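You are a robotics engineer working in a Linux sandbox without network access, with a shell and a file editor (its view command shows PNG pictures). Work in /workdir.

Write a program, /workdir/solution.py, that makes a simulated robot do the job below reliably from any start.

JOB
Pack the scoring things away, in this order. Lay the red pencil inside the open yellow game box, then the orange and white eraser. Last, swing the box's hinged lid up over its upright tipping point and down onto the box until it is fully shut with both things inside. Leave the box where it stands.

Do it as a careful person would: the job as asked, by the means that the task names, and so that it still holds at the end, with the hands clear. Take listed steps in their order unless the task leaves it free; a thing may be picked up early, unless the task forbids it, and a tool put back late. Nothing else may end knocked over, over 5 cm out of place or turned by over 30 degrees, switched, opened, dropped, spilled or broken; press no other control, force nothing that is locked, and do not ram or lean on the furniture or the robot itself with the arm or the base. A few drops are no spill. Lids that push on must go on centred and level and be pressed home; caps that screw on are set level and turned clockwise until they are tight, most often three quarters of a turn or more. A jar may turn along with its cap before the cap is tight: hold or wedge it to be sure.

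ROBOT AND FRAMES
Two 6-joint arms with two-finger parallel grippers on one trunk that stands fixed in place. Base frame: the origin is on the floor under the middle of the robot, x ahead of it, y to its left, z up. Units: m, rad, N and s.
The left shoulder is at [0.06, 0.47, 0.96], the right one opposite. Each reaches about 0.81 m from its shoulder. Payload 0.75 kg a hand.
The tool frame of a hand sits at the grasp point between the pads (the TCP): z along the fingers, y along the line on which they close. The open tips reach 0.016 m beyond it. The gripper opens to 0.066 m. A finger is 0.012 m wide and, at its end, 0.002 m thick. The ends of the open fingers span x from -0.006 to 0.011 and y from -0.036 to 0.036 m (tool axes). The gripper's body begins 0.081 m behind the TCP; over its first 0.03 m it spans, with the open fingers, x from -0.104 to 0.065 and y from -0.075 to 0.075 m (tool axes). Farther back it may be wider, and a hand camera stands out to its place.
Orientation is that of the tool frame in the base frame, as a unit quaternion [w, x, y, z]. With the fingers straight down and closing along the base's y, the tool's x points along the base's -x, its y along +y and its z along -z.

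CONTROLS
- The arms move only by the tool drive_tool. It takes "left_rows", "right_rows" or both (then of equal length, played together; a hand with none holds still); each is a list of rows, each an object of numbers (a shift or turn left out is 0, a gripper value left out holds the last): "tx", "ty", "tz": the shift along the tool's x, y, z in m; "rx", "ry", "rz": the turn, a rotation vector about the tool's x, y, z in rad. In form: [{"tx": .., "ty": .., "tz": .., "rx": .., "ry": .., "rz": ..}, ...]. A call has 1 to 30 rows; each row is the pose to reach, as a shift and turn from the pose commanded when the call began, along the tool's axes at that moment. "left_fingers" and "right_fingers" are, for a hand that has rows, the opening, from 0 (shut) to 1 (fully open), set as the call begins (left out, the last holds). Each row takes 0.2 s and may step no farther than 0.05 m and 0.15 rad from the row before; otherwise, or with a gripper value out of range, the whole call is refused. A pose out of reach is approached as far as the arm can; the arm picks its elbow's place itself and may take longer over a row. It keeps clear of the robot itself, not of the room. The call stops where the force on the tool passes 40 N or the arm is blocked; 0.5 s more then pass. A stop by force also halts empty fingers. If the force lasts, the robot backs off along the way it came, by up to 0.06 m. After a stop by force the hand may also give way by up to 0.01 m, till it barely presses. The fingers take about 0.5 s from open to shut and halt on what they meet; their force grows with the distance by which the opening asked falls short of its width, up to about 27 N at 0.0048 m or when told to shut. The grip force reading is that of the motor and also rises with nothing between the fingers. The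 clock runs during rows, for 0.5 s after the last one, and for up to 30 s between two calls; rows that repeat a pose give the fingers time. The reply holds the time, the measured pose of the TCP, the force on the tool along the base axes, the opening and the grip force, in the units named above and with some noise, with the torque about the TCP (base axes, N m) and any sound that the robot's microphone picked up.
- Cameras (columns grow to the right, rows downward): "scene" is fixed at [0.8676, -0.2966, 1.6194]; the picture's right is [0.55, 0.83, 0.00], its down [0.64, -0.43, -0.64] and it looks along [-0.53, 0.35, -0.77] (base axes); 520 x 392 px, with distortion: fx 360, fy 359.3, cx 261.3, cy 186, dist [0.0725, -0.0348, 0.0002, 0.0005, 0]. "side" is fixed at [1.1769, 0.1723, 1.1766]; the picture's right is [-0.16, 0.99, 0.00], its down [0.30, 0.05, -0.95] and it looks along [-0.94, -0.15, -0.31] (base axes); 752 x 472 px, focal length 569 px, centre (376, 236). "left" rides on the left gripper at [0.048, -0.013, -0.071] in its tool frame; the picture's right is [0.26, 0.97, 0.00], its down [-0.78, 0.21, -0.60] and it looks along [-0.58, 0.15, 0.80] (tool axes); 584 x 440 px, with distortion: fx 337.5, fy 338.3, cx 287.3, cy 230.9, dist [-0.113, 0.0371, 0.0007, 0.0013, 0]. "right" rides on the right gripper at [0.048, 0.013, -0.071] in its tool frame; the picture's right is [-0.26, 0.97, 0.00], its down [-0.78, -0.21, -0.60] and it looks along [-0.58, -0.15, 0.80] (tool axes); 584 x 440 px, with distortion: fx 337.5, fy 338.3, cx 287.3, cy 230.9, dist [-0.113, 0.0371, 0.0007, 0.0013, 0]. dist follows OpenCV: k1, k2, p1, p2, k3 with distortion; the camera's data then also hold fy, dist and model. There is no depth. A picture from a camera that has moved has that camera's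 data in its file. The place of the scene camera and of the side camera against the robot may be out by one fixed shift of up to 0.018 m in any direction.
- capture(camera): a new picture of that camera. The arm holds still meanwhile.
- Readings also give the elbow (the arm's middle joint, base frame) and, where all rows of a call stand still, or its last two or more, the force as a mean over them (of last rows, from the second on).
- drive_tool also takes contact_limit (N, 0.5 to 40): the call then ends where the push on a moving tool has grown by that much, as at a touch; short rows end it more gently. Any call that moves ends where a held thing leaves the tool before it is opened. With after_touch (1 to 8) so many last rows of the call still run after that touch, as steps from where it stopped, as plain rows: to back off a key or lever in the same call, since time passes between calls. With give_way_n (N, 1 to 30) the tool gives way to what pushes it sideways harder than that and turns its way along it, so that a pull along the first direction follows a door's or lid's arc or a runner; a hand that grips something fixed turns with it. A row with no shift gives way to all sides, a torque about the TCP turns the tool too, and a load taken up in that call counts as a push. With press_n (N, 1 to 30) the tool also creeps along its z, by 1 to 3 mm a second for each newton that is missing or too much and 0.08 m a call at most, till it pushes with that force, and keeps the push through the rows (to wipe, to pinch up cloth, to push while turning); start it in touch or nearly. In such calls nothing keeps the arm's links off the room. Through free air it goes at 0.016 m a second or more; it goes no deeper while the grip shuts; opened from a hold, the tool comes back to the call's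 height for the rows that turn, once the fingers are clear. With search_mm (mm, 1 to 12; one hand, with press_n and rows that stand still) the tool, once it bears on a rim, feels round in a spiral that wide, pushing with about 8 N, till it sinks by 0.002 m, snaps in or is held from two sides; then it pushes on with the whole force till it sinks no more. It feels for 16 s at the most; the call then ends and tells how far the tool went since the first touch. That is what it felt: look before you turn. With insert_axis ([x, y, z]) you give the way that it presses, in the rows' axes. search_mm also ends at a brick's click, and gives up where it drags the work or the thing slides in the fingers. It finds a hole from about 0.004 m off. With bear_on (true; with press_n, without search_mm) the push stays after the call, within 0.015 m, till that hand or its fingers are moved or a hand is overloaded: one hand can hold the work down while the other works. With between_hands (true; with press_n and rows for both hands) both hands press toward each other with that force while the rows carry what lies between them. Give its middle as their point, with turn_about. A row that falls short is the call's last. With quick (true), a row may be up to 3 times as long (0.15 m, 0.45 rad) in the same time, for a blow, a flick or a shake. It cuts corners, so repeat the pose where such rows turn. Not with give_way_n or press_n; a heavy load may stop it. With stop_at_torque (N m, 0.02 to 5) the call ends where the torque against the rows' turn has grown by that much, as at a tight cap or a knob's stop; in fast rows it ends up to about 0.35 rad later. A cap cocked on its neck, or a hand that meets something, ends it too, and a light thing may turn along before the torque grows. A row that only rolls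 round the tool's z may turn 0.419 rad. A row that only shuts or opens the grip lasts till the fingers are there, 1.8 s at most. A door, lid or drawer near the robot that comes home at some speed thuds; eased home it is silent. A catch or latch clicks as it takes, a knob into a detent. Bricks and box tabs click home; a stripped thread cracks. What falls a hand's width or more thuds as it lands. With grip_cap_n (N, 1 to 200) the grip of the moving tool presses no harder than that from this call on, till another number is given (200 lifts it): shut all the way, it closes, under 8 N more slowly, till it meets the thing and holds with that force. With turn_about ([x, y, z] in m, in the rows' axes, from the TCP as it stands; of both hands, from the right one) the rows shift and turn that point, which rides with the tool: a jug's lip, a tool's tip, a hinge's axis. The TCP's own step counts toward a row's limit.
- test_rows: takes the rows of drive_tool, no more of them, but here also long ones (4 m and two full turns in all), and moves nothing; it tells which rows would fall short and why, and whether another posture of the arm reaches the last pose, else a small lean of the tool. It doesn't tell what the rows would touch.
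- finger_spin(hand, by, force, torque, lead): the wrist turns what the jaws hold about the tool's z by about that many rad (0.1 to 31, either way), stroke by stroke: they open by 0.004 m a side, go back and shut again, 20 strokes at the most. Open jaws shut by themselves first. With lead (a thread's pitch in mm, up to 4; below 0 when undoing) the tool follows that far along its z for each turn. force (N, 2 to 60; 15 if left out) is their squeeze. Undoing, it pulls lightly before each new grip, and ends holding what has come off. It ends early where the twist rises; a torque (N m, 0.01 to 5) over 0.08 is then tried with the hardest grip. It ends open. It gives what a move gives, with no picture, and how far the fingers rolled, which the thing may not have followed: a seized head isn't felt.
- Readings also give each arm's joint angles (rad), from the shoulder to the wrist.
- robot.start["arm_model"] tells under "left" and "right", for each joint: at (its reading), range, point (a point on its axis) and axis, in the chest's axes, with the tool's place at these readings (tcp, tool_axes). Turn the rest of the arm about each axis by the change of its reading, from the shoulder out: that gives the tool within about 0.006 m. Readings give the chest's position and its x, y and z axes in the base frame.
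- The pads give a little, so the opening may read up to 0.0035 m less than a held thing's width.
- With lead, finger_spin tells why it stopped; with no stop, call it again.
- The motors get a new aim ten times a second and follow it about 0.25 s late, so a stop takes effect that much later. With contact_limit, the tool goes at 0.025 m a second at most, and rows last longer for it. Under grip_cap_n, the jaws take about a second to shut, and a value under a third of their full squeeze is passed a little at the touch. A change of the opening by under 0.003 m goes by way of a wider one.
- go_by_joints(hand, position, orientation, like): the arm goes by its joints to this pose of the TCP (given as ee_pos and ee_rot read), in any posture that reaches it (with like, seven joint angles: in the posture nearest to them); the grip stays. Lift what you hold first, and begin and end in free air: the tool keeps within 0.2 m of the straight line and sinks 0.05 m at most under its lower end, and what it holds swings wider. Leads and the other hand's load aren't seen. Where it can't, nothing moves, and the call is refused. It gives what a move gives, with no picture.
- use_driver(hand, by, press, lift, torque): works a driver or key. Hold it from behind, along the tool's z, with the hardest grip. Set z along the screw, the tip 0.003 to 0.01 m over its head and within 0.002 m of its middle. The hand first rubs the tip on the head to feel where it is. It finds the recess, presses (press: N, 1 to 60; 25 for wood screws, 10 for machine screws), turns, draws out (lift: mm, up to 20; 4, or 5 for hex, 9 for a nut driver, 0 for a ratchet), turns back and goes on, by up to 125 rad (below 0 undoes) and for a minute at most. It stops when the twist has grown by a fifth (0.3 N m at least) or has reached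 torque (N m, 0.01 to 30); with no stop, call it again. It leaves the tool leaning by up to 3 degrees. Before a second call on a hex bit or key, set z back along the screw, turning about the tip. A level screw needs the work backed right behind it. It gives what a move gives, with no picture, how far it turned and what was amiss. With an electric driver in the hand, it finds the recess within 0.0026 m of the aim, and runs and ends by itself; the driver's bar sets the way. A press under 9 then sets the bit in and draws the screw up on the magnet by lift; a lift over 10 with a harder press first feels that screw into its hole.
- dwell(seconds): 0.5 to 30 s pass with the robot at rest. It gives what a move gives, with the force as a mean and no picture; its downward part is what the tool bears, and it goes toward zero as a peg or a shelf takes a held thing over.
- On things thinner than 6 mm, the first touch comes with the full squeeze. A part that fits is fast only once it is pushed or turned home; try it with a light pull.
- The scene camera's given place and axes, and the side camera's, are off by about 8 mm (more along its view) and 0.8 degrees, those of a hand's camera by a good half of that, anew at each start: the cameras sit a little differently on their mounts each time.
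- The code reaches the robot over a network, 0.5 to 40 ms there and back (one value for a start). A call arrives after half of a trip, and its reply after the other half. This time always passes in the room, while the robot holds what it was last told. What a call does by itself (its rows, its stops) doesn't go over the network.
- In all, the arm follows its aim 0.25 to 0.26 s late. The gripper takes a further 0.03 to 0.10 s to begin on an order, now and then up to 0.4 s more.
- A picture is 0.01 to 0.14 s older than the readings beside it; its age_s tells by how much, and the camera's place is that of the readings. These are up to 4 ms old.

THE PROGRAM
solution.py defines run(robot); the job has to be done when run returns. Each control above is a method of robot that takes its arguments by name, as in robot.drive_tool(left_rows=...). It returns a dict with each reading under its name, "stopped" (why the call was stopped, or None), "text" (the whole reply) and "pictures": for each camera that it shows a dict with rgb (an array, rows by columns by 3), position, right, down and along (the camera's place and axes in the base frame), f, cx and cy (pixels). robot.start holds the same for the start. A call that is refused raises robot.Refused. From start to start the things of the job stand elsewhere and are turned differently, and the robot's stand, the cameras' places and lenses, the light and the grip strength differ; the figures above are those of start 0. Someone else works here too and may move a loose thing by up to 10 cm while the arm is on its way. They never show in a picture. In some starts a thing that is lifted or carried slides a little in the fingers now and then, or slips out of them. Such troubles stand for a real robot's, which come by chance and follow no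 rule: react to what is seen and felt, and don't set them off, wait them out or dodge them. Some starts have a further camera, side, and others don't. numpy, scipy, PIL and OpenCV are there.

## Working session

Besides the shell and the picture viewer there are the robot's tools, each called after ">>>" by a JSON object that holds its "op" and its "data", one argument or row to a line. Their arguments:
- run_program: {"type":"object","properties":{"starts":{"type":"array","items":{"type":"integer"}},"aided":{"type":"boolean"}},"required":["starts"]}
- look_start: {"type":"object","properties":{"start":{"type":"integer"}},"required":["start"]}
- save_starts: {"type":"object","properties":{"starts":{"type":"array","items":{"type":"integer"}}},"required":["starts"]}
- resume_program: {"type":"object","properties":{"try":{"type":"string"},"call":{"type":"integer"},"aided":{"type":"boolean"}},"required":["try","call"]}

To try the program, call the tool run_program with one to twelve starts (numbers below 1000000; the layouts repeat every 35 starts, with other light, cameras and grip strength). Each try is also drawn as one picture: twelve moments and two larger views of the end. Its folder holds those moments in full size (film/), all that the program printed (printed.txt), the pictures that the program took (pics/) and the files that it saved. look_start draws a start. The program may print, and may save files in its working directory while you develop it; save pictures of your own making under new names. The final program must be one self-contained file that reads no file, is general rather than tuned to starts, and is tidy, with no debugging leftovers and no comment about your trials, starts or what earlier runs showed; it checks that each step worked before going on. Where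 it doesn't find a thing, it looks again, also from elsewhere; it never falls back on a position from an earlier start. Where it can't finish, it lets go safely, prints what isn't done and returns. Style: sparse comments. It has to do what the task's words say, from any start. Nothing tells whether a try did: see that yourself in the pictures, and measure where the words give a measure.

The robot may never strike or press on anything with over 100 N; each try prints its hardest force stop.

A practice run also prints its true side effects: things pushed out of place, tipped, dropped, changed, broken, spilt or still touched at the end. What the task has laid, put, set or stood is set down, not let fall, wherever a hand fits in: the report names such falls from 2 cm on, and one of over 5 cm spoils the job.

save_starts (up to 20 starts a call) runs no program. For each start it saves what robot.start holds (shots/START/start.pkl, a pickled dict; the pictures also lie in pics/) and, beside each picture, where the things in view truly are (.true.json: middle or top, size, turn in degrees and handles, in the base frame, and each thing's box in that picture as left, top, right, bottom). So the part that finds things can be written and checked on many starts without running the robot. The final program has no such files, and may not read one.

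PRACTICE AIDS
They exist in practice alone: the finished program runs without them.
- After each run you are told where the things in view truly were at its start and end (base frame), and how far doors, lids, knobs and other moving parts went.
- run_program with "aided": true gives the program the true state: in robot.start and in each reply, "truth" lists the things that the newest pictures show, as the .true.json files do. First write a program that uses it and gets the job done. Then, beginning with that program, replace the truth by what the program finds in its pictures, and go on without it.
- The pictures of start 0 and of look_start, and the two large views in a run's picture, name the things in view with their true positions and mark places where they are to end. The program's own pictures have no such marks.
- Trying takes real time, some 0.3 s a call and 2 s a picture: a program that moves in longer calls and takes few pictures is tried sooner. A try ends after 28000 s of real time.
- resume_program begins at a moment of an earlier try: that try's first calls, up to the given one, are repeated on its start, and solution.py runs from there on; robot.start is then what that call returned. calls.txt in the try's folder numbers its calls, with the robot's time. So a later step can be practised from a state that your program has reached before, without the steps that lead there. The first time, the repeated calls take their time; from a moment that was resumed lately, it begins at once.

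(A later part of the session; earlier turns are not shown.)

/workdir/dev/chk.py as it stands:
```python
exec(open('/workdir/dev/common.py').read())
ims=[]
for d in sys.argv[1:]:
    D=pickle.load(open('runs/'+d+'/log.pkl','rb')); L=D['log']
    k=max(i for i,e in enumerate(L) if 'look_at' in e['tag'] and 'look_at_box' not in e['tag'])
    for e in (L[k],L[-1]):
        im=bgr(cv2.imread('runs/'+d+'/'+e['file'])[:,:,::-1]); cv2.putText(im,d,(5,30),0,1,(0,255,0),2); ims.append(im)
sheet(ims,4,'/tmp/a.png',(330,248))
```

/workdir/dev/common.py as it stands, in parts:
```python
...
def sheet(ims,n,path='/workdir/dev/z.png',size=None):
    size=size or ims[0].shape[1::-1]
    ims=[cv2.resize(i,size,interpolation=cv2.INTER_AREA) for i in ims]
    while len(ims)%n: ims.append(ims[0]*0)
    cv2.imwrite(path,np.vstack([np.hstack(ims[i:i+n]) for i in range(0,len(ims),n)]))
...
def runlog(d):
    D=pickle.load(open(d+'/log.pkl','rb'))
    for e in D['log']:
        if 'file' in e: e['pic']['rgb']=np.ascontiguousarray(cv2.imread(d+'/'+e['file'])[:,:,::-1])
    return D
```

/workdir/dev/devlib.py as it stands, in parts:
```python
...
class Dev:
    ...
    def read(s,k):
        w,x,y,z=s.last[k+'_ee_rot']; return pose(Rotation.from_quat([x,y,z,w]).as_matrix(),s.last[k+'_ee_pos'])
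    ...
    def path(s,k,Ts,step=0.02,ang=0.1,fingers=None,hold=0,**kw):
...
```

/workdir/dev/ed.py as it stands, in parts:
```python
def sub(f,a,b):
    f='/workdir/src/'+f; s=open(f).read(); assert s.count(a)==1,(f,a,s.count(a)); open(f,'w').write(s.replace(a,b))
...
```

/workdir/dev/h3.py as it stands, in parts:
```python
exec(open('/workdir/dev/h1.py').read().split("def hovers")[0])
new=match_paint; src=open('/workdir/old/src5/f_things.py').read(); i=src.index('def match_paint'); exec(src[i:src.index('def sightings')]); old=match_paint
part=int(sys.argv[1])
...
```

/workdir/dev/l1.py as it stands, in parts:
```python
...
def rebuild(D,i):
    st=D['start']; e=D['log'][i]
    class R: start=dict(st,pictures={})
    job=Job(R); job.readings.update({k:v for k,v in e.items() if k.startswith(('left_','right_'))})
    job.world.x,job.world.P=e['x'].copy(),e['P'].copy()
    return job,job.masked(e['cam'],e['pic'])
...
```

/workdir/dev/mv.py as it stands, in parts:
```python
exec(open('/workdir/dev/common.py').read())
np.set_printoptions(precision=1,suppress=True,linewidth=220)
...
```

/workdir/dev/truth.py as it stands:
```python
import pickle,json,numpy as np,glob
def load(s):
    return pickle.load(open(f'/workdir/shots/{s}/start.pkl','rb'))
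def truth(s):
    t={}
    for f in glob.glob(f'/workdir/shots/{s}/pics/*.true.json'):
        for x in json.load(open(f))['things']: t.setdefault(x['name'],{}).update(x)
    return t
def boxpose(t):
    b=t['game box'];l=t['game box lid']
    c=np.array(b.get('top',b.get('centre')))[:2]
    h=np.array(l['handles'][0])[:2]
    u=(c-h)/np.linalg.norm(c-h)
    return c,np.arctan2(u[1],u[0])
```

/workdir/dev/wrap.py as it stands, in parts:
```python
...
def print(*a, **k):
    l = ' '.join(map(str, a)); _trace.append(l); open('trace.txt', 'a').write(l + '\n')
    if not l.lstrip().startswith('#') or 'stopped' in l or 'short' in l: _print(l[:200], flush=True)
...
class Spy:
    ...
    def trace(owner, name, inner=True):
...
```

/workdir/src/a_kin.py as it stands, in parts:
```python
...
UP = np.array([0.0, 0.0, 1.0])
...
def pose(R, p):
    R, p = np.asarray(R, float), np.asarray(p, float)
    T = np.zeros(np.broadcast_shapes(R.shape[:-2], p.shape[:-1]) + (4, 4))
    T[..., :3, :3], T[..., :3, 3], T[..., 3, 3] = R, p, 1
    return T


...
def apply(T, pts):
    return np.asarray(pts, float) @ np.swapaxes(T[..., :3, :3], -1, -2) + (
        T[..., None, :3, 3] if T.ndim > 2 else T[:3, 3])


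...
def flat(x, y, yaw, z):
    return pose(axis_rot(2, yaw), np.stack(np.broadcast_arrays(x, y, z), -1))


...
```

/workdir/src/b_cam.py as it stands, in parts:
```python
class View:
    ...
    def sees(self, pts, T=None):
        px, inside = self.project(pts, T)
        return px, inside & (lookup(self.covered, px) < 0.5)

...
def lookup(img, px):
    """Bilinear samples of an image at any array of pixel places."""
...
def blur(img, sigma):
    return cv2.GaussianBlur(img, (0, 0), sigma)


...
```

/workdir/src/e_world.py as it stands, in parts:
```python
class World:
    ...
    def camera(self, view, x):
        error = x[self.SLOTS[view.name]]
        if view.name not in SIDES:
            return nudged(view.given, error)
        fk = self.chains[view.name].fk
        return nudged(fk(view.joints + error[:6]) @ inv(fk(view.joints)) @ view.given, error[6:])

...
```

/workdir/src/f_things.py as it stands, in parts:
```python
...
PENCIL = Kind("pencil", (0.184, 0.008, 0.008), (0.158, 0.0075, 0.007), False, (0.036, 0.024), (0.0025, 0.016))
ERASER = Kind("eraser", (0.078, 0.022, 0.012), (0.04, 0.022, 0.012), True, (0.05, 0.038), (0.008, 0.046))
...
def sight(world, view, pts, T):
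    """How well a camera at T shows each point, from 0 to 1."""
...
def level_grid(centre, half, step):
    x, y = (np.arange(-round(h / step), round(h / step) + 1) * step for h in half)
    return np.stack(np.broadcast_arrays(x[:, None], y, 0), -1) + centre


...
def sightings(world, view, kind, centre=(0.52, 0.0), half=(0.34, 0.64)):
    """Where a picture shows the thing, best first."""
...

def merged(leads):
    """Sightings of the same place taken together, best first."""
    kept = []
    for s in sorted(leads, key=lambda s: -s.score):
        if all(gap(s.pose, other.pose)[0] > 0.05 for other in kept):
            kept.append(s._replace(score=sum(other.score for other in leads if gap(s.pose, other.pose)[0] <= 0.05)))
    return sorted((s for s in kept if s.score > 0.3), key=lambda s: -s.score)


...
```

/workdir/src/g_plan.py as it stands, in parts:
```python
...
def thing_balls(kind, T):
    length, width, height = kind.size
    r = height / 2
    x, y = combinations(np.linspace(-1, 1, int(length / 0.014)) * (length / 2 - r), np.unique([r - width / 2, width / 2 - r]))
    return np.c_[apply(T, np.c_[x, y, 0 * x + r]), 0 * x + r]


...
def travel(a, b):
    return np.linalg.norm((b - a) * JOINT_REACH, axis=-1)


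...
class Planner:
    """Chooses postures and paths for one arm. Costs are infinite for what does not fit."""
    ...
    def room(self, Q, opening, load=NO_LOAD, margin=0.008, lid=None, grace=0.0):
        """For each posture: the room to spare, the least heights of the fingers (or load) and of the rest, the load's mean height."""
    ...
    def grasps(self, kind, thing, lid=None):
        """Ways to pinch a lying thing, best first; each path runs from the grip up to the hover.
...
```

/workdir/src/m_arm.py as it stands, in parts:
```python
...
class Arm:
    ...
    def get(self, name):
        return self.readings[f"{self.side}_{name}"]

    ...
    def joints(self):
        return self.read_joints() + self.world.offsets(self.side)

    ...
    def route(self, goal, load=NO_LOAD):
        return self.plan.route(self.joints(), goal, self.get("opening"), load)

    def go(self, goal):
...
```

```bash
cd /workdir; grep -v "believed\|observe\|sightings" runs/025_start262/trace.txt | cut -c1-230 | head -30; echo; grep -v "believed\|observe\|sightings\|route\|touch_down\|settle" runs/025_start265/trace.txt | cut -c1-200 | head -50; python3 dev/chk.py 025_start263 025_start264 025_start267 025_start270
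```

```text
side True used False
#3 t7 find_box [[scene]] -> True  box 0.369 -0.028 60.5 lid 149.9 c000 g[]
#4 t7 route [[0.032, 0.163, 1.748, 0.488, 1.569, -0.591]] -> route(c0.33 n39) 
#6 t16 locate [pencil] -> (0.451 -0.201 0.740 153) 
#6 t16 choose [pencil, (0.451 -0.201 0.740 153), 0] -> [2.3955, right, grasp(c2.40 pitch -30 open 0.036 place(c1.38 (0.428 0.099 0.744 61)))] 
#7 t19 route [[0.427, 0.877, 1.187, 0.405, 1.433, -2.371]] -> route(c0.70 n67) 
#18 t36 touch_down [0.7400] -> 0.7482 
#18 t36 settle [right, 0.7400] -> 0.0082 
#20 t39 pick [right, pencil, (0.451 -0.201 0.740 153), grasp(c2.40 pitch -30 open 0.036 place(c1.38 (0.428 0.099 0.744 61)))] -> None 
#20 t39 place [pencil, (0.003 -0.000 0.018 -180), [0.431, 0.871, 1.188, 0.399, 1.436, -2.397]] -> place(c1.44 (0.408 0.106 0.744 61)) 
#20 t39 route [[1.021, 0.984, 0.907, 0.031, 0.729, -0.059], arr] -> route(cinf n0) 
pencil: the right arm has no free path
#21 t43 route [[0.429, 0.879, 1.183, 0.396, 1.444, -2.391], arr] -> route(c0.06 n3) 
#30 t52 touch_down [0.7400] -> 0.7493 
#32 t55 route [[0.259, 0.543, 1.085, 0.13, 1.668, -2.314]] -> route(c0.33 n24) 
#35 t59 locate [pencil] -> (0.454 -0.200 0.740 154) 
#35 t59 choose [pencil, (0.454 -0.200 0.740 154), 0] -> [2.1512, right, grasp(c2.15 pitch -30 open 0.036 place(c1.28 (0.427 0.095 0.744 61)))] 
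#36 t62 route [[0.431, 0.896, 1.148, 0.396, 1.459, -2.382]] -> route(c0.40 n26) 
#47 t76 touch_down [0.7400] -> 0.7486 
#47 t76 settle [right, 0.7400] -> 0.0086 
#49 t80 pick [right, pencil, (0.454 -0.200 0.740 154), grasp(c2.15 pitch -30 open 0.036 place(c1.28 (0.427 0.095 0.744 61)))] -> None 
#49 t80 place [pencil, (0.003 0.000 0.018 -180), [0.431, 0.884, 1.159, 0.401, 1.447, -2.389]] -> place(c1.42 (0.407 0.106 0.744 61)) 
#49 t80 route [[1.022, 0.98, 0.914, 0.031, 0.726, -0.059], arr] -> route(c1.86 n91) 
#52 t91 box_moved [] -> False 
#62 t102 touch_down [0.7440] -> 0.7522 
#64 t105 lay [place(c1.28 (0.427 0.095 0.744 61))] -> True 
#64 t105 route [[-0.3, -0.34, 1.585, 0.0, 1.6, 0.0]] -> route(c1.18 n120) 
#65 t111 route [[-0.422, -0.01, 1.956, -0.81, 1.158, -0.58]] -> route(c0.48 n58) 
#67 t114 locate [pencil] -> (0.408 0.108 0.744 62) 
#67 t114 route [[0.3, -0.34, 1.585, 0.0, 1.6, 0.0]] -> route(c0.47 n56) 

side True used False
#3 t7 find_box [[scene]] -> False  box 0.000 0.000 0.0 lid 150.0 c000 g[]
#7 t15 find_box [[left, scene]] -> True  box 0.494 -0.129 75.5 lid 150.7 c002 g[]
#10 t26 locate [pencil] -> (0.415 -0.281 0.740 10) 
#10 t26 choose [pencil, (0.415 -0.281 0.740 10), 0] -> [8.0094, right, None] 
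#10 t26 best_swing [1.7453] -> [right, swing(c0.78 e1 f-1 [[2.61, 0.49, 0.0, 0.2], [1.75, 0.49, 0.24, 0.2]])] 
#12 t35 best_swing [1.7453] -> [right, swing(c0.78 e1 f-1 [[2.61, 0.49, 0.0, 0.2], [1.75, 0.49, 0.24, 0.2]])] 
#23 t60 find_lid [[scene]] -> True  box 0.489 -0.121 73.8 lid 108.8 c007 g[[0.64, 0.37]]
#27 t74 find_lid [[right, scene]] -> True  box 0.487 -0.128 74.2 lid 100.5 c008 g[[0.64, 0.37]]
#27 t74 swing [1.7453] -> None 
#29 t82 locate [pencil] -> (0.418 -0.281 0.740 9) 
#29 t82 choose [pencil, (0.418 -0.281 0.740 9), 1] -> [8.0426, right, grasp(c5.04 pitch 10 open 0.036 place(c4.80 (0.598 -0.341 0.740 120)))] 
#44 t122 pick [right, pencil, (0.418 -0.281 0.740 9), grasp(c5.04 pitch 10 open 0.036 place(c4.80 (0.598 -0.341 0.740 120)))] -> None 
#58 t144 lay [place(c4.80 (0.598 -0.341 0.740 120))] -> False 
#61 t148 locate [pencil] -> (0.597 -0.330 0.740 120) 
#61 t148 choose [pencil, (0.597 -0.330 0.740 120), 0] -> [4.5049, right, None] 
#61 t148 best_swing [2.6180] -> [right, swing(c0.77 e1 f-1 [[1.75, 0.49, 0.24, 0.2], [2.62, 0.49, -0.24, 0.24]])] 
#63 t159 best_swing [2.6180] -> [right, swing(c0.77 e1 f-1 [[1.75, 0.49, 0.24, 0.2], [2.62, 0.49, -0.24, 0.24]])] 
#74 t184 find_lid [[scene]] -> True  box 0.489 -0.134 75.0 lid 149.4 c014 g[[0.64, 0.36]]
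#74 t184 swing [2.6180] -> None 
#77 t193 locate [pencil] -> (0.598 -0.335 0.740 120) 
#77 t193 choose [pencil, (0.598 -0.335 0.740 120), 1] -> [2.6906, right, grasp(c2.69 pitch 20 open 0.036 place(c1.19 (0.503 0.008 0.744 -105)))] 
#107 t231 pick [right, pencil, (0.598 -0.335 0.740 120), grasp(c2.69 pitch 20 open 0.036 place(c1.19 (0.503 0.008 0.744 -105)))] -> None 
#107 t231 place [pencil, (0.001 -0.001 0.020 180), [0.094, 0.903, 1.078, 0.424, 1.185, 0.948]] -> place(c2.04 (0.482 0.014 0.744 -105)) 
#110 t242 box_moved [] -> False 
#122 t255 lay [place(c1.19 (0.503 0.008 0.744 -105))] -> True 
#125 t258 locate [pencil] -> (0.478 0.011 0.744 76) 
#129 t270 locate [eraser] -> (0.310 0.270 0.740 160) 
#129 t270 choose [eraser, (0.310 0.270 0.740 160), 0] -> [2.2947, left, grasp(c2.29 pitch 10 open 0.050 place(c1.92 (0.558 0.045 0.744 75)))] 
#144 t291 pick [left, eraser, (0.310 0.270 0.740 160), grasp(c2.29 pitch 10 open 0.050 place(c1.92 (0.558 0.045 0.744 75)))] -> None 
#144 t291 place [eraser, (0.002 0.000 0.017 180), [-0.636, 0.378, 2.056, -0.051, 0.872, -0.179]] -> place(c1.92 (0.559 0.045 0.744 75)) 
#146 t298 box_moved [] -> False 
#161 t314 lay [place(c1.92 (0.558 0.045 0.744 75))] -> True 
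#164 t318 locate [eraser] -> (0.559 0.041 0.744 -104) 
#164 t318 best_swing [0] -> [right, swing(c1.06 e1 f-1 [[2.6, 0.35, -0.24, 0.2], [0.13, 0.63, 0.49, 0.2]])] 
#164 t318 best_swing [0] -> [right, swing(c1.06 e1 f-1 [[2.6, 0.35, -0.24, 0.2], [0.13, 0.63, 0.49, 0.2]])] 
#167 t326 best_swing [0] -> [right, swing(c1.05 e1 f-1 [[2.6, 0.35, -0.24, 0.2], [0.13, 0.63, 0.49, 0.2]])] 
   #178 g/swing/follow/send heard: click
#179 t361 find_lid [[scene]] -> True  box 0.493 -0.140 76.7 lid 0.4 c026 g[[0.63, 0.35]]
#179 t361 swing [0] -> None 
#199 t399 press [] -> True 
END t 408.6 calls 201 pics 28 cpu 75
```

View /tmp/a.png

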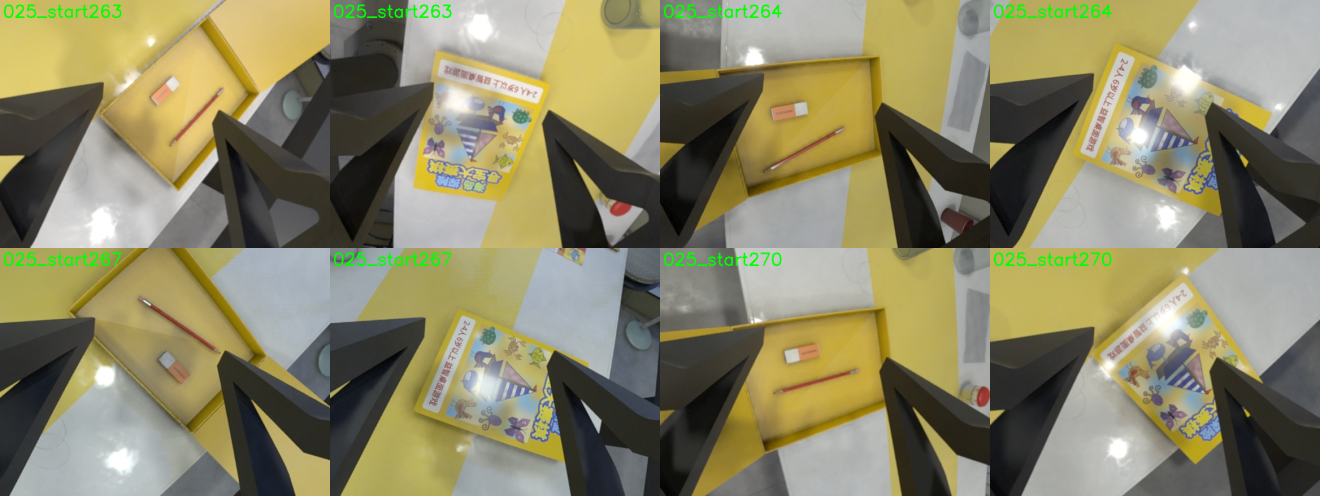

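```bash
cd /workdir; grep -v "believed\|observe\|route\|touch_down\|settle" runs/019_start204/trace.txt | cut -c1-220 | sed -n '8,40p'; head -5 runs/019_start204/printed.txt | cut -c1-300; grep -l "left the tool\|slipped" runs/*/trace.txt | wc -l; grep -H "eraser: .*left the tool\|eraser: .*slipped" runs/*/trace.txt | cut -c1-150
```

```text
#31 t50 box_moved [] -> False 
#52 t72 lay [place(c3.42 (0.473 0.094 0.744 22))] -> True 
#55 t81 locate [pencil] -> (0.481 0.084 0.744 82) 
#60 t93 locate [eraser] -> (0.394 0.339 0.740 154) 
#60 t93 choose [eraser, (0.394 0.339 0.740 154), 0] -> [1.2126, left, grasp(c1.21 pitch -0 open 0.050 place(c0.92 (0.406 0.109 0.744 -127)))] 
#63 t98 sightings [left, eraser, [0.394, 0.339, 0.74], [0.1700, 0.1700]] -> [(0.394 0.339 0.740 -28) s0.92 v1.00] 
#76 t114 pick [left, eraser, (0.394 0.339 0.740 154), grasp(c1.21 pitch -0 open 0.050 place(c0.92 (0.406 0.109 0.744 -127)))] -> None 
#76 t114 place [eraser, (0.002 0.000 0.016 -180), [-0.371, 0.375, 2.048, -0.008, 0.714, 0.119]] -> place(c0.94 (0.406 0.108 0.744 -127)) 
   #77 carry/take/follow/send stopped in row 10 (left hand): the held thing left the tool; the commanded pose is now the measured one
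eraser: stopped in row 10 (left hand): the held thing left the tool; the commanded pose is now the measured one
the eraser slipped out
#80 t124 locate [eraser] -> (0.373 0.315 0.740 138) 
#80 t124 choose [eraser, (0.373 0.315 0.740 138), 0] -> [1.2119, left, grasp(c1.21 pitch -0 open 0.050 place(c0.91 (0.406 0.109 0.744 -127)))] 
#84 t134 sightings [left, eraser, [0.373, 0.315, 0.74], [0.1700, 0.1700]] -> [(0.374 0.312 0.740 -46) s0.92 v1.00] 
#101 t153 pick [left, eraser, (0.373 0.315 0.740 138), grasp(c1.21 pitch -0 open 0.050 place(c0.91 (0.406 0.109 0.744 -127)))] -> None 
#101 t153 place [eraser, (0.002 0.000 0.016 180), [-0.466, 0.333, 2.09, 0.004, 0.686, 0.322]] -> place(c0.96 (0.407 0.108 0.744 -127)) 
#104 t159 box_moved [] -> False 
#127 t183 lay [place(c0.91 (0.406 0.109 0.744 -127))] -> True 
#130 t188 locate [eraser] -> (0.412 0.108 0.744 54) 
#130 t188 best_swing [0] -> [left, swing(c0.92 e1 f-1 [[2.62, 0.49, -0.24, 0.2], [0.11, 0.63, 0.49, 0.24]])] 
#130 t188 best_swing [0] -> [left, swing(c0.92 e1 f-1 [[2.62, 0.49, -0.24, 0.2], [0.11, 0.63, 0.49, 0.24]])] 
#132 t193 best_swing [0] -> [left, swing(c0.92 e1 f-1 [[2.62, 0.49, -0.24, 0.2], [0.11, 0.63, 0.49, 0.24]])] 
   #143 g/swing/follow/send heard: click
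#145 t229 find_lid [[scene, side]] -> True  box 0.389 0.005 51.4 lid 2.0 c021 g[[0.69, 0.4]]
#145 t229 swing [0] -> None 
#173 t267 press [] -> True 
END t 271.1 calls 174 pics 23 cpu 38
side True used True
   #77 carry/take/follow/send stopped in row 10 (left hand): the held thing left the tool; the commanded pose is now the measured one
eraser: stopped in row 10 (left hand): the held thing left the tool; the commanded pose is now the measured one
the eraser slipped out
END t 271.1 calls 174 pics 23 cpu 38
4
runs/016_start81/trace.txt:eraser: stopped in row 7 (left hand): the held thing left the tool; the commanded pose is now the measured one
runs/016_start81/trace.txt:eraser: stopped in row 7 (left hand): the held thing left the tool; the commanded pose is now the measured one
runs/019_start204/trace.txt:eraser: stopped in row 10 (left hand): the held thing left the tool; the commanded pose is now the measured one
runs/021_start232/trace.txt:eraser: the eraser slipped out
runs/021_start232/trace.txt:eraser: stopped in row 1 (left hand): the held thing left the tool; the commanded pose is now the measured one
runs/021_start232/trace.txt:eraser: stopped in row 7 (left hand): the held thing left the tool; the commanded pose is now the measured one
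```

```bash
cd /workdir; cat > /tmp/e.py <<'E'
exec(open('/workdir/dev/common.py').read())
ims=[]
for d in ['019_start204','021_start232','016_start81']:
    D=pickle.load(open('runs/'+d+'/log.pkl','rb')); L=D['log']
    for e in L:
        if 'pick' in e['tag']:
            im=cv2.imread('runs/'+d+'/'+e['file']); 
            r,g,b=[im[:,:,k].astype(float) for k in (2,1,0)]
            im=im[120:380,140:440]
            im=np.clip(im*1.3,0,255).astype(np.uint8).copy(); cv2.putText(im,d[4:]+e['file'][:4],(5,20),0,0.6,(0,255,0),2); ims.append(im)
sheet(ims,4,'/tmp/a.png',(330,286))
E
python3 /tmp/e.py
```

```text
(no output)
```

View /tmp/a.png

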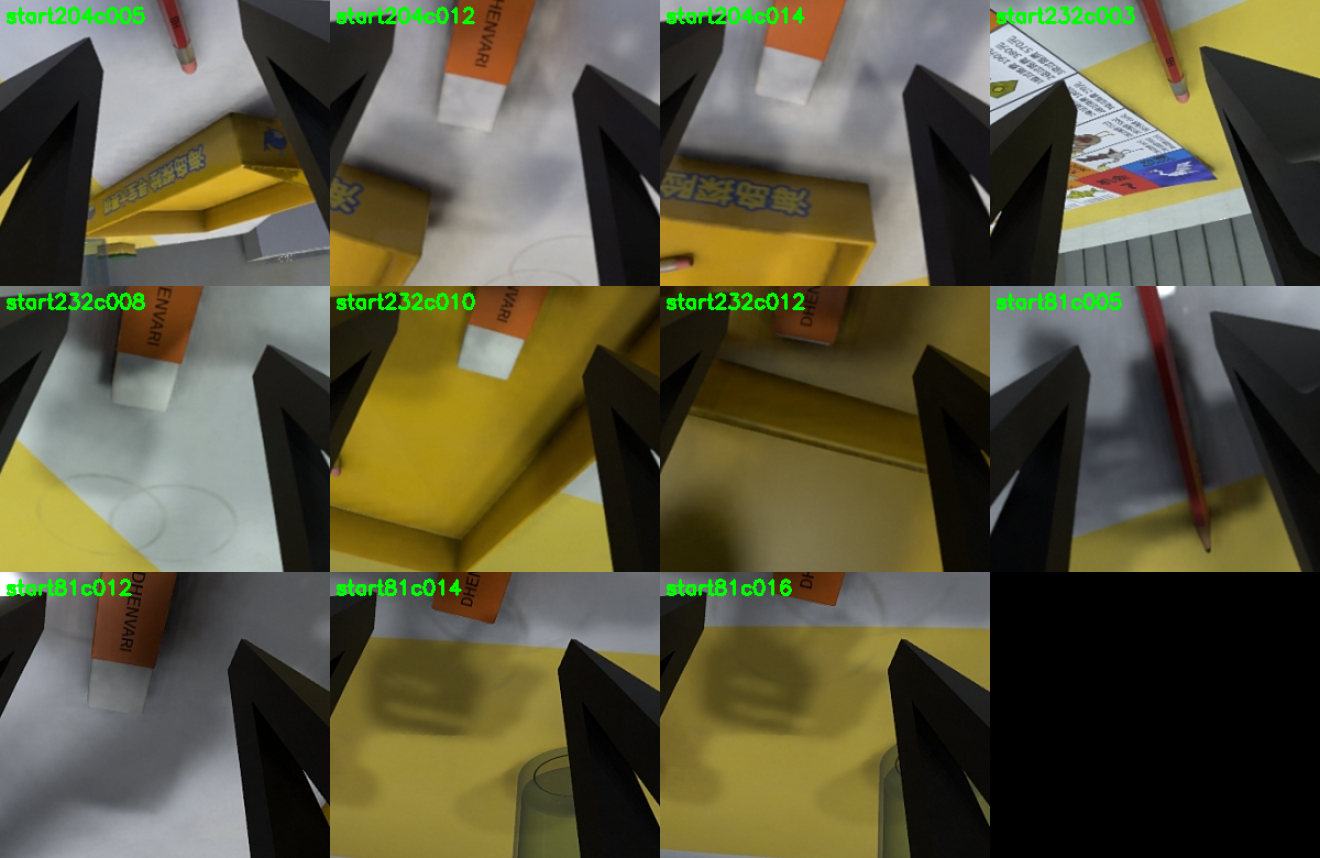

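```bash
cd /workdir; cp -r src old/src7; cat > /tmp/r.py <<'E'
exec(open('/workdir/dev/common.py').read())
E
cat dev/common.py; cat dev/l1.py | head -30; cat dev/ed.py
```

```text
import pickle,itertools,sys,glob,json,time
sys.path.insert(0,'/workdir/dev')
from truth import *
from scipy.optimize import least_squares
for _f in sorted(glob.glob('/workdir/src/*.py')): exec(compile(open(_f).read(),_f,'exec'))
def rd(e,k):
    w,x,y,z=e[k+'_ee_rot']; return pose(Rotation.from_quat([x,y,z,w]).as_matrix(),e[k+'_ee_pos'])
def bgr(rgb,g=0.7,S=1):
    im=(255*(rgb[:,:,::-1]/255.)**g).astype(np.uint8)
    return np.ascontiguousarray(im) if S==1 else cv2.resize(im,None,fx=S,fy=S,interpolation=cv2.INTER_CUBIC)
def seg(im,v,a,b,col=(0,255,0),S=1,T=None):
    p,ok=v.project(np.linspace(a,b,20),T); p=(p+0.5)*S-0.5
    for i in range(19):
        if ok[i] and ok[i+1]: cv2.line(im,tuple((p[i]*16).astype(int)),tuple((p[i+1]*16).astype(int)),col,1,cv2.LINE_AA,4)
def cuboid(im,v,lo,hi,M=np.eye(4),**k):
    P=apply(M,np.array(list(itertools.product(*zip(lo,hi)))))
    for i in range(8):
        for b in(1,2,4):
            if not i&b: seg(im,v,P[i],P[i|b],**k)
def sheet(ims,n,path='/workdir/dev/z.png',size=None):
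    size=size or ims[0].shape[1::-1]
    ims=[cv2.resize(i,size,interpolation=cv2.INTER_AREA) for i in ims]
    while len(ims)%n: ims.append(ims[0]*0)
    cv2.imwrite(path,np.vstack([np.hstack(ims[i:i+n]) for i in range(0,len(ims),n)]))
def trueB(t):
    c,a=boxpose(t); R=axis_rot(2,a); return pose(R,np.r_[c,0.74]-0.14*R[:,0])

def runlog(d):
    D=pickle.load(open(d+'/log.pkl','rb'))
    for e in D['log']:
        if 'file' in e: e['pic']['rgb']=np.ascontiguousarray(cv2.imread(d+'/'+e['file'])[:,:,::-1])
    return D
exec(open('/workdir/dev/common.py').read())
def rebuild(D,i):
    st=D['start']; e=D['log'][i]
    class R: start=dict(st,pictures={})
    job=Job(R); job.readings.update({k:v for k,v in e.items() if k.startswith(('left_','right_'))})
    job.world.x,job.world.P=e['x'].copy(),e['P'].copy()
    return job,job.masked(e['cam'],e['pic'])
if __name__=='__main__' and len(sys.argv)>2 and sys.argv[0].endswith('l1.py'):
    D=runlog('runs/'+sys.argv[1]); ims=[]
    for i in map(int,sys.argv[2:]):
        for lid in (WIDE_OPEN,0):
            job,v=rebuild(D,i); W=job.world; W.loosen(0.003,0.015); W.set_box([3],lid,0.07)
            sp=shows_print; seen=[]
            def shows_print(*a): r=sp(*a); seen.append(r); return r
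            f=W.observe(v,2); shows_print=sp
            print(i,v.name,np.degrees(lid),f and np.round(f[:3],2),seen,np.degrees(W.lid))
        im=bgr(v.rgb); im[v.covered>0]//=2; W.x[3]=WIDE_OPEN
        for p in v.project(apply(W.box,box_outline(W.lid,16)[0]))[0]: cv2.circle(im,tuple(int(a) for a in p),1,(255,0,0),-1)
        ims.append(im)
    sheet(ims,3,'/tmp/a.png',(520,392))
def sub(f,a,b):
    f='/workdir/src/'+f; s=open(f).read(); assert s.count(a)==1,(f,a,s.count(a)); open(f,'w').write(s.replace(a,b))
def block(f,start,end,new):
    f='/workdir/src/'+f; s=open(f).read(); assert s.count(start)==1,(start,s.count(start)); i=s.index(start); j=s.index(end,i+1) if end else len(s); open(f,'w').write(s[:i]+new+s[j:])
```

```bash
cd /workdir; diff -r src old/src7 && echo "src = src7"; cat > /tmp/r.py <<'E'
exec(open('/workdir/dev/l1.py').read().split("if __name__")[0])
D=runlog('runs/025_start262')
i=[k for k,e in enumerate(D['log']) if 'pick' in e['tag']][0]
job,v=rebuild(D,i+1); W=job.world
P=Planner(W,'right')
a=np.array([0.431,0.871,1.188,0.399,1.436,-2.397]); b=np.array([1.021,0.984,0.907,0.031,0.729,-0.059])
g=P.grasps(PENCIL,flat(0.451,-0.201,np.radians(153),0.74))
g=min(g,key=lambda g:travel(g.path[-1],a))
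load=thing_balls(PENCIL,g.grip)
print(P.room(np.array([a,b]),0.007,load))
for s in range(12):
    t=time.time(); r=P.route(a,b,0.007,load); print(s,round(r.cost,2),round(time.time()-t,2),None if r.path is None else P.room(r.path,0.007,load).load.max().round(3))
E
python3 /tmp/r.py
```

```text
src = src7
Room(spare=array([0.03805349, 0.04175461]), tips=array([0.03577073, 0.05195325]), body=array([0.08328682, 0.09865641]), load=array([0.03624734, 0.05197103]))
0 1.47 1.23 0.093
1 1.38 0.62 0.061
2 1.58 1.54 0.074
3 1.88 1.38 0.116
4 1.69 1.24 0.078
5 1.51 1.45 0.085
6 2.17 1.7 0.167
7 inf 1.67 None
8 1.59 1.16 0.066
9 1.94 1.67 0.102
10 1.55 1.49 0.087
11 1.68 0.8 0.069
```

```bash
cd /workdir; python3 - <<'E'
exec(open('dev/ed.py').read())
sub('m_arm.py','''        return self.plan.route(self.joints(), goal, self.get("opening"), load)
''','''        routes = [self.plan.route(self.joints(), goal, self.get("opening"), load) for _ in range(3)]
        return min(routes, key=lambda route: route.cost)
''')
sub('f_things.py','''def merged(leads):''','''def lettering(view, thing):
    """The share of dark print on the upper face of the eraser's sleeve, seen from close by. Its underside has none."""
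    px, seen = view.sees(apply(thing, level_grid(0.012 * UP, (0.014, 0.006), 0.0004)))
    red = lookup(view.log, px)[..., 0]
    return np.mean(cv2.morphologyEx(red, cv2.MORPH_BLACKHAT, np.ones((9, 9)))[seen] > 0.2) if seen.mean() > 0.5 else 1


def merged(leads):''')
E
cat > dev/e1.py <<'E'
exec(open('/workdir/dev/l1.py').read().split("if __name__")[0])
import re,os
out=[]
for d in sorted(glob.glob('runs/01[6-9]*')+glob.glob('runs/02[01459]*')):
    if not os.path.exists(d+'/log.pkl'): continue
    D=pickle.load(open(d+'/log.pkl','rb'))
    for m in re.finditer(r'#(\d+) t\d+ sightings \[(\w+), eraser, \[([-\d., ]+)\], \[0.1700',open(d+'/trace.txt').read()):
        i=max(k for k,e in enumerate(D['log']) if e['n']<=int(m[1])); e=D['log'][i]
        e['pic']['rgb']=np.ascontiguousarray(cv2.imread(d+'/'+e['file'])[:,:,::-1])
        job,v=rebuild(D,i); W=job.world
        if i+1<len(D['log']): W.x=D['log'][i+1]['x']
        v.T=W.camera(v,W.x)
        s=sightings(W,v,ERASER,np.array(eval(m[3])),(0.17,0.17))
        if s: out.append((round(float(lettering(v,s[0].pose)),3),d[5:],e['file']))
out.sort(); print(len(out)); print(out[:12]); print(np.percentile([o[0] for o in out],[10,50,90,100]))
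E
time python3 dev/e1.py
```

```text
117
[(0.0, '017_start156', 'c012.png'), (0.0, '017_start156', 'c014.png'), (0.0, '017_start172', 'c018.png'), (0.0, '019_start204', 'c014.png'), (0.0, '025_start261', 'c012.png'), (0.001, '024_start242', 'c018.png'), (0.002, '021_start226', 'c012.png'), (0.005, '018_start191', 'c008.png'), (0.017, '019_start206', 'c016.png'), (0.023, '021_start230', 'c024.png'), (0.032, '017_start125', 'c028.png'), (0.032, '024_start243', 'c012.png')]
[0.0344 0.124  0.1844 1.    ]
real	0m38.076s
user	0m37.946s
sys	0m0.144s
```

```bash
cd /workdir; cat > /tmp/e.py <<'E'
exec(open('/workdir/dev/common.py').read())
ims=[]
for d,f in [('017_start156', 'c012.png'), ('017_start156', 'c014.png'), ('017_start172', 'c018.png'), ('019_start204', 'c014.png'), ('025_start261', 'c012.png'), ('024_start242', 'c018.png'), ('021_start226', 'c012.png'), ('018_start191', 'c008.png'), ('019_start206', 'c016.png'), ('021_start230', 'c024.png'), ('017_start125', 'c028.png'), ('024_start243', 'c012.png')]:
    im=cv2.imread('runs/'+d+'/'+f)[0:300,120:460].copy(); cv2.putText(im,d[4:]+f[:4],(5,290),0,0.6,(0,255,0),2); ims.append(im)
sheet(ims,4,'/tmp/a.png',(300,265))
E
python3 /tmp/e.py
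```

```text
(no output)
```

View /tmp/a.png

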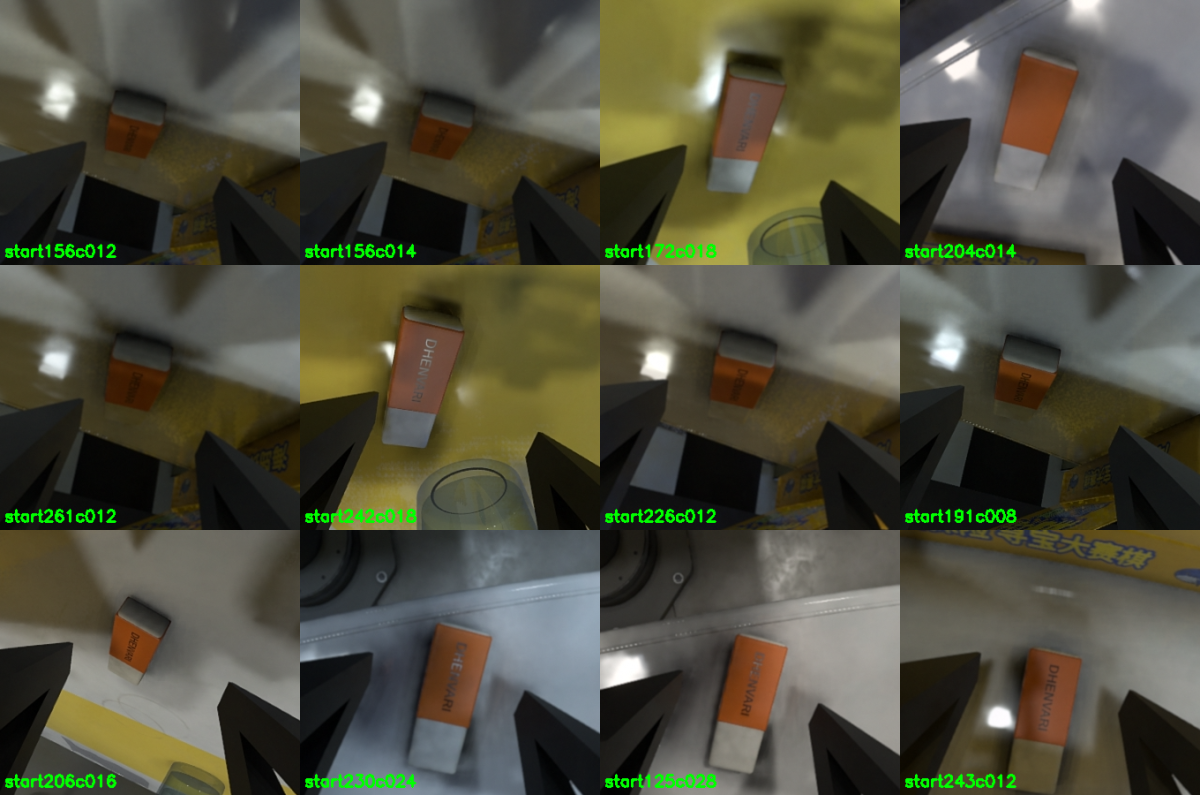

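```bash
cd /workdir; python3 - <<'E'
s=open('dev/e1.py').read()
s=s.replace("if s: out.append((round(float(lettering(v,s[0].pose)),3),d[5:],e['file']))","""if s:
            px,seen=v.sees(apply(s[0].pose,level_grid(0.012*UP,(0.016,0.009),0.0004))); out.append((d[5:],e['file'],lookup(v.log,px),seen,sight(W,v,s[0].pose[None,:3,3],v.T)))""")
s=s[:s.index('out.sort()')]+"pickle.dump(out,open('cache/sleeves.pkl','wb'))\n"
open('dev/e1.py','w').write(s)
E
python3 dev/e1.py; cat > /tmp/e.py <<'E'
exec(open('/workdir/dev/common.py').read())
O=pickle.load(open('cache/sleeves.pkl','rb'))
res=[]
for d,f,top,seen,si in O:
    top=top[8:-8,8:-8]; seen=seen[8:-8,8:-8]
    r,g,b=np.moveaxis(top,-1,0)
    k=np.ones((1,15))
    a=np.percentile(cv2.morphologyEx(r-g,cv2.MORPH_BLACKHAT,k),90)
    m=np.percentile(np.abs(top-cv2.blur(top,(9,9))).max(-1),90)
    res.append((round(float(a),3),round(float(m),3),round(float(np.median(r-g)),2),round(seen.mean(),2),d,f))
for k in (0,1):
    for r in sorted(res,key=lambda r:r[k])[:7]: print(r)
    print()
E
python3 /tmp/e.py
```

```text
(0.008, 0.013, 0.51, np.float64(1.0), '019_start204', 'c014.png')
(0.029, 0.13, 0.01, np.float64(0.35), '021_start222', 'c012.png')
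(0.03, 0.152, 0.42, np.float64(1.0), '020_start216', 'c012.png')
(0.031, 0.157, 0.42, np.float64(1.0), '017_start153', 'c024.png')
(0.031, 0.114, 0.49, np.float64(1.0), '019_start200', 'c010.png')
(0.033, 0.132, -0.05, np.float64(0.24), '017_start147', 'c013.png')
(0.033, 0.122, 0.45, np.float64(1.0), '018_start176', 'c012.png')

(0.008, 0.013, 0.51, np.float64(1.0), '019_start204', 'c014.png')
(0.077, 0.042, 0.5, np.float64(1.0), '017_start156', 'c014.png')
(0.118, 0.042, 0.26, np.float64(1.0), '017_start172', 'c018.png')
(0.063, 0.047, 0.5, np.float64(1.0), '017_start156', 'c012.png')
(0.07, 0.052, 0.52, np.float64(1.0), '021_start226', 'c012.png')
(0.078, 0.053, 0.54, np.float64(1.0), '025_start261', 'c012.png')
(0.075, 0.076, 0.47, np.float64(1.0), '018_start191', 'c008.png')
```

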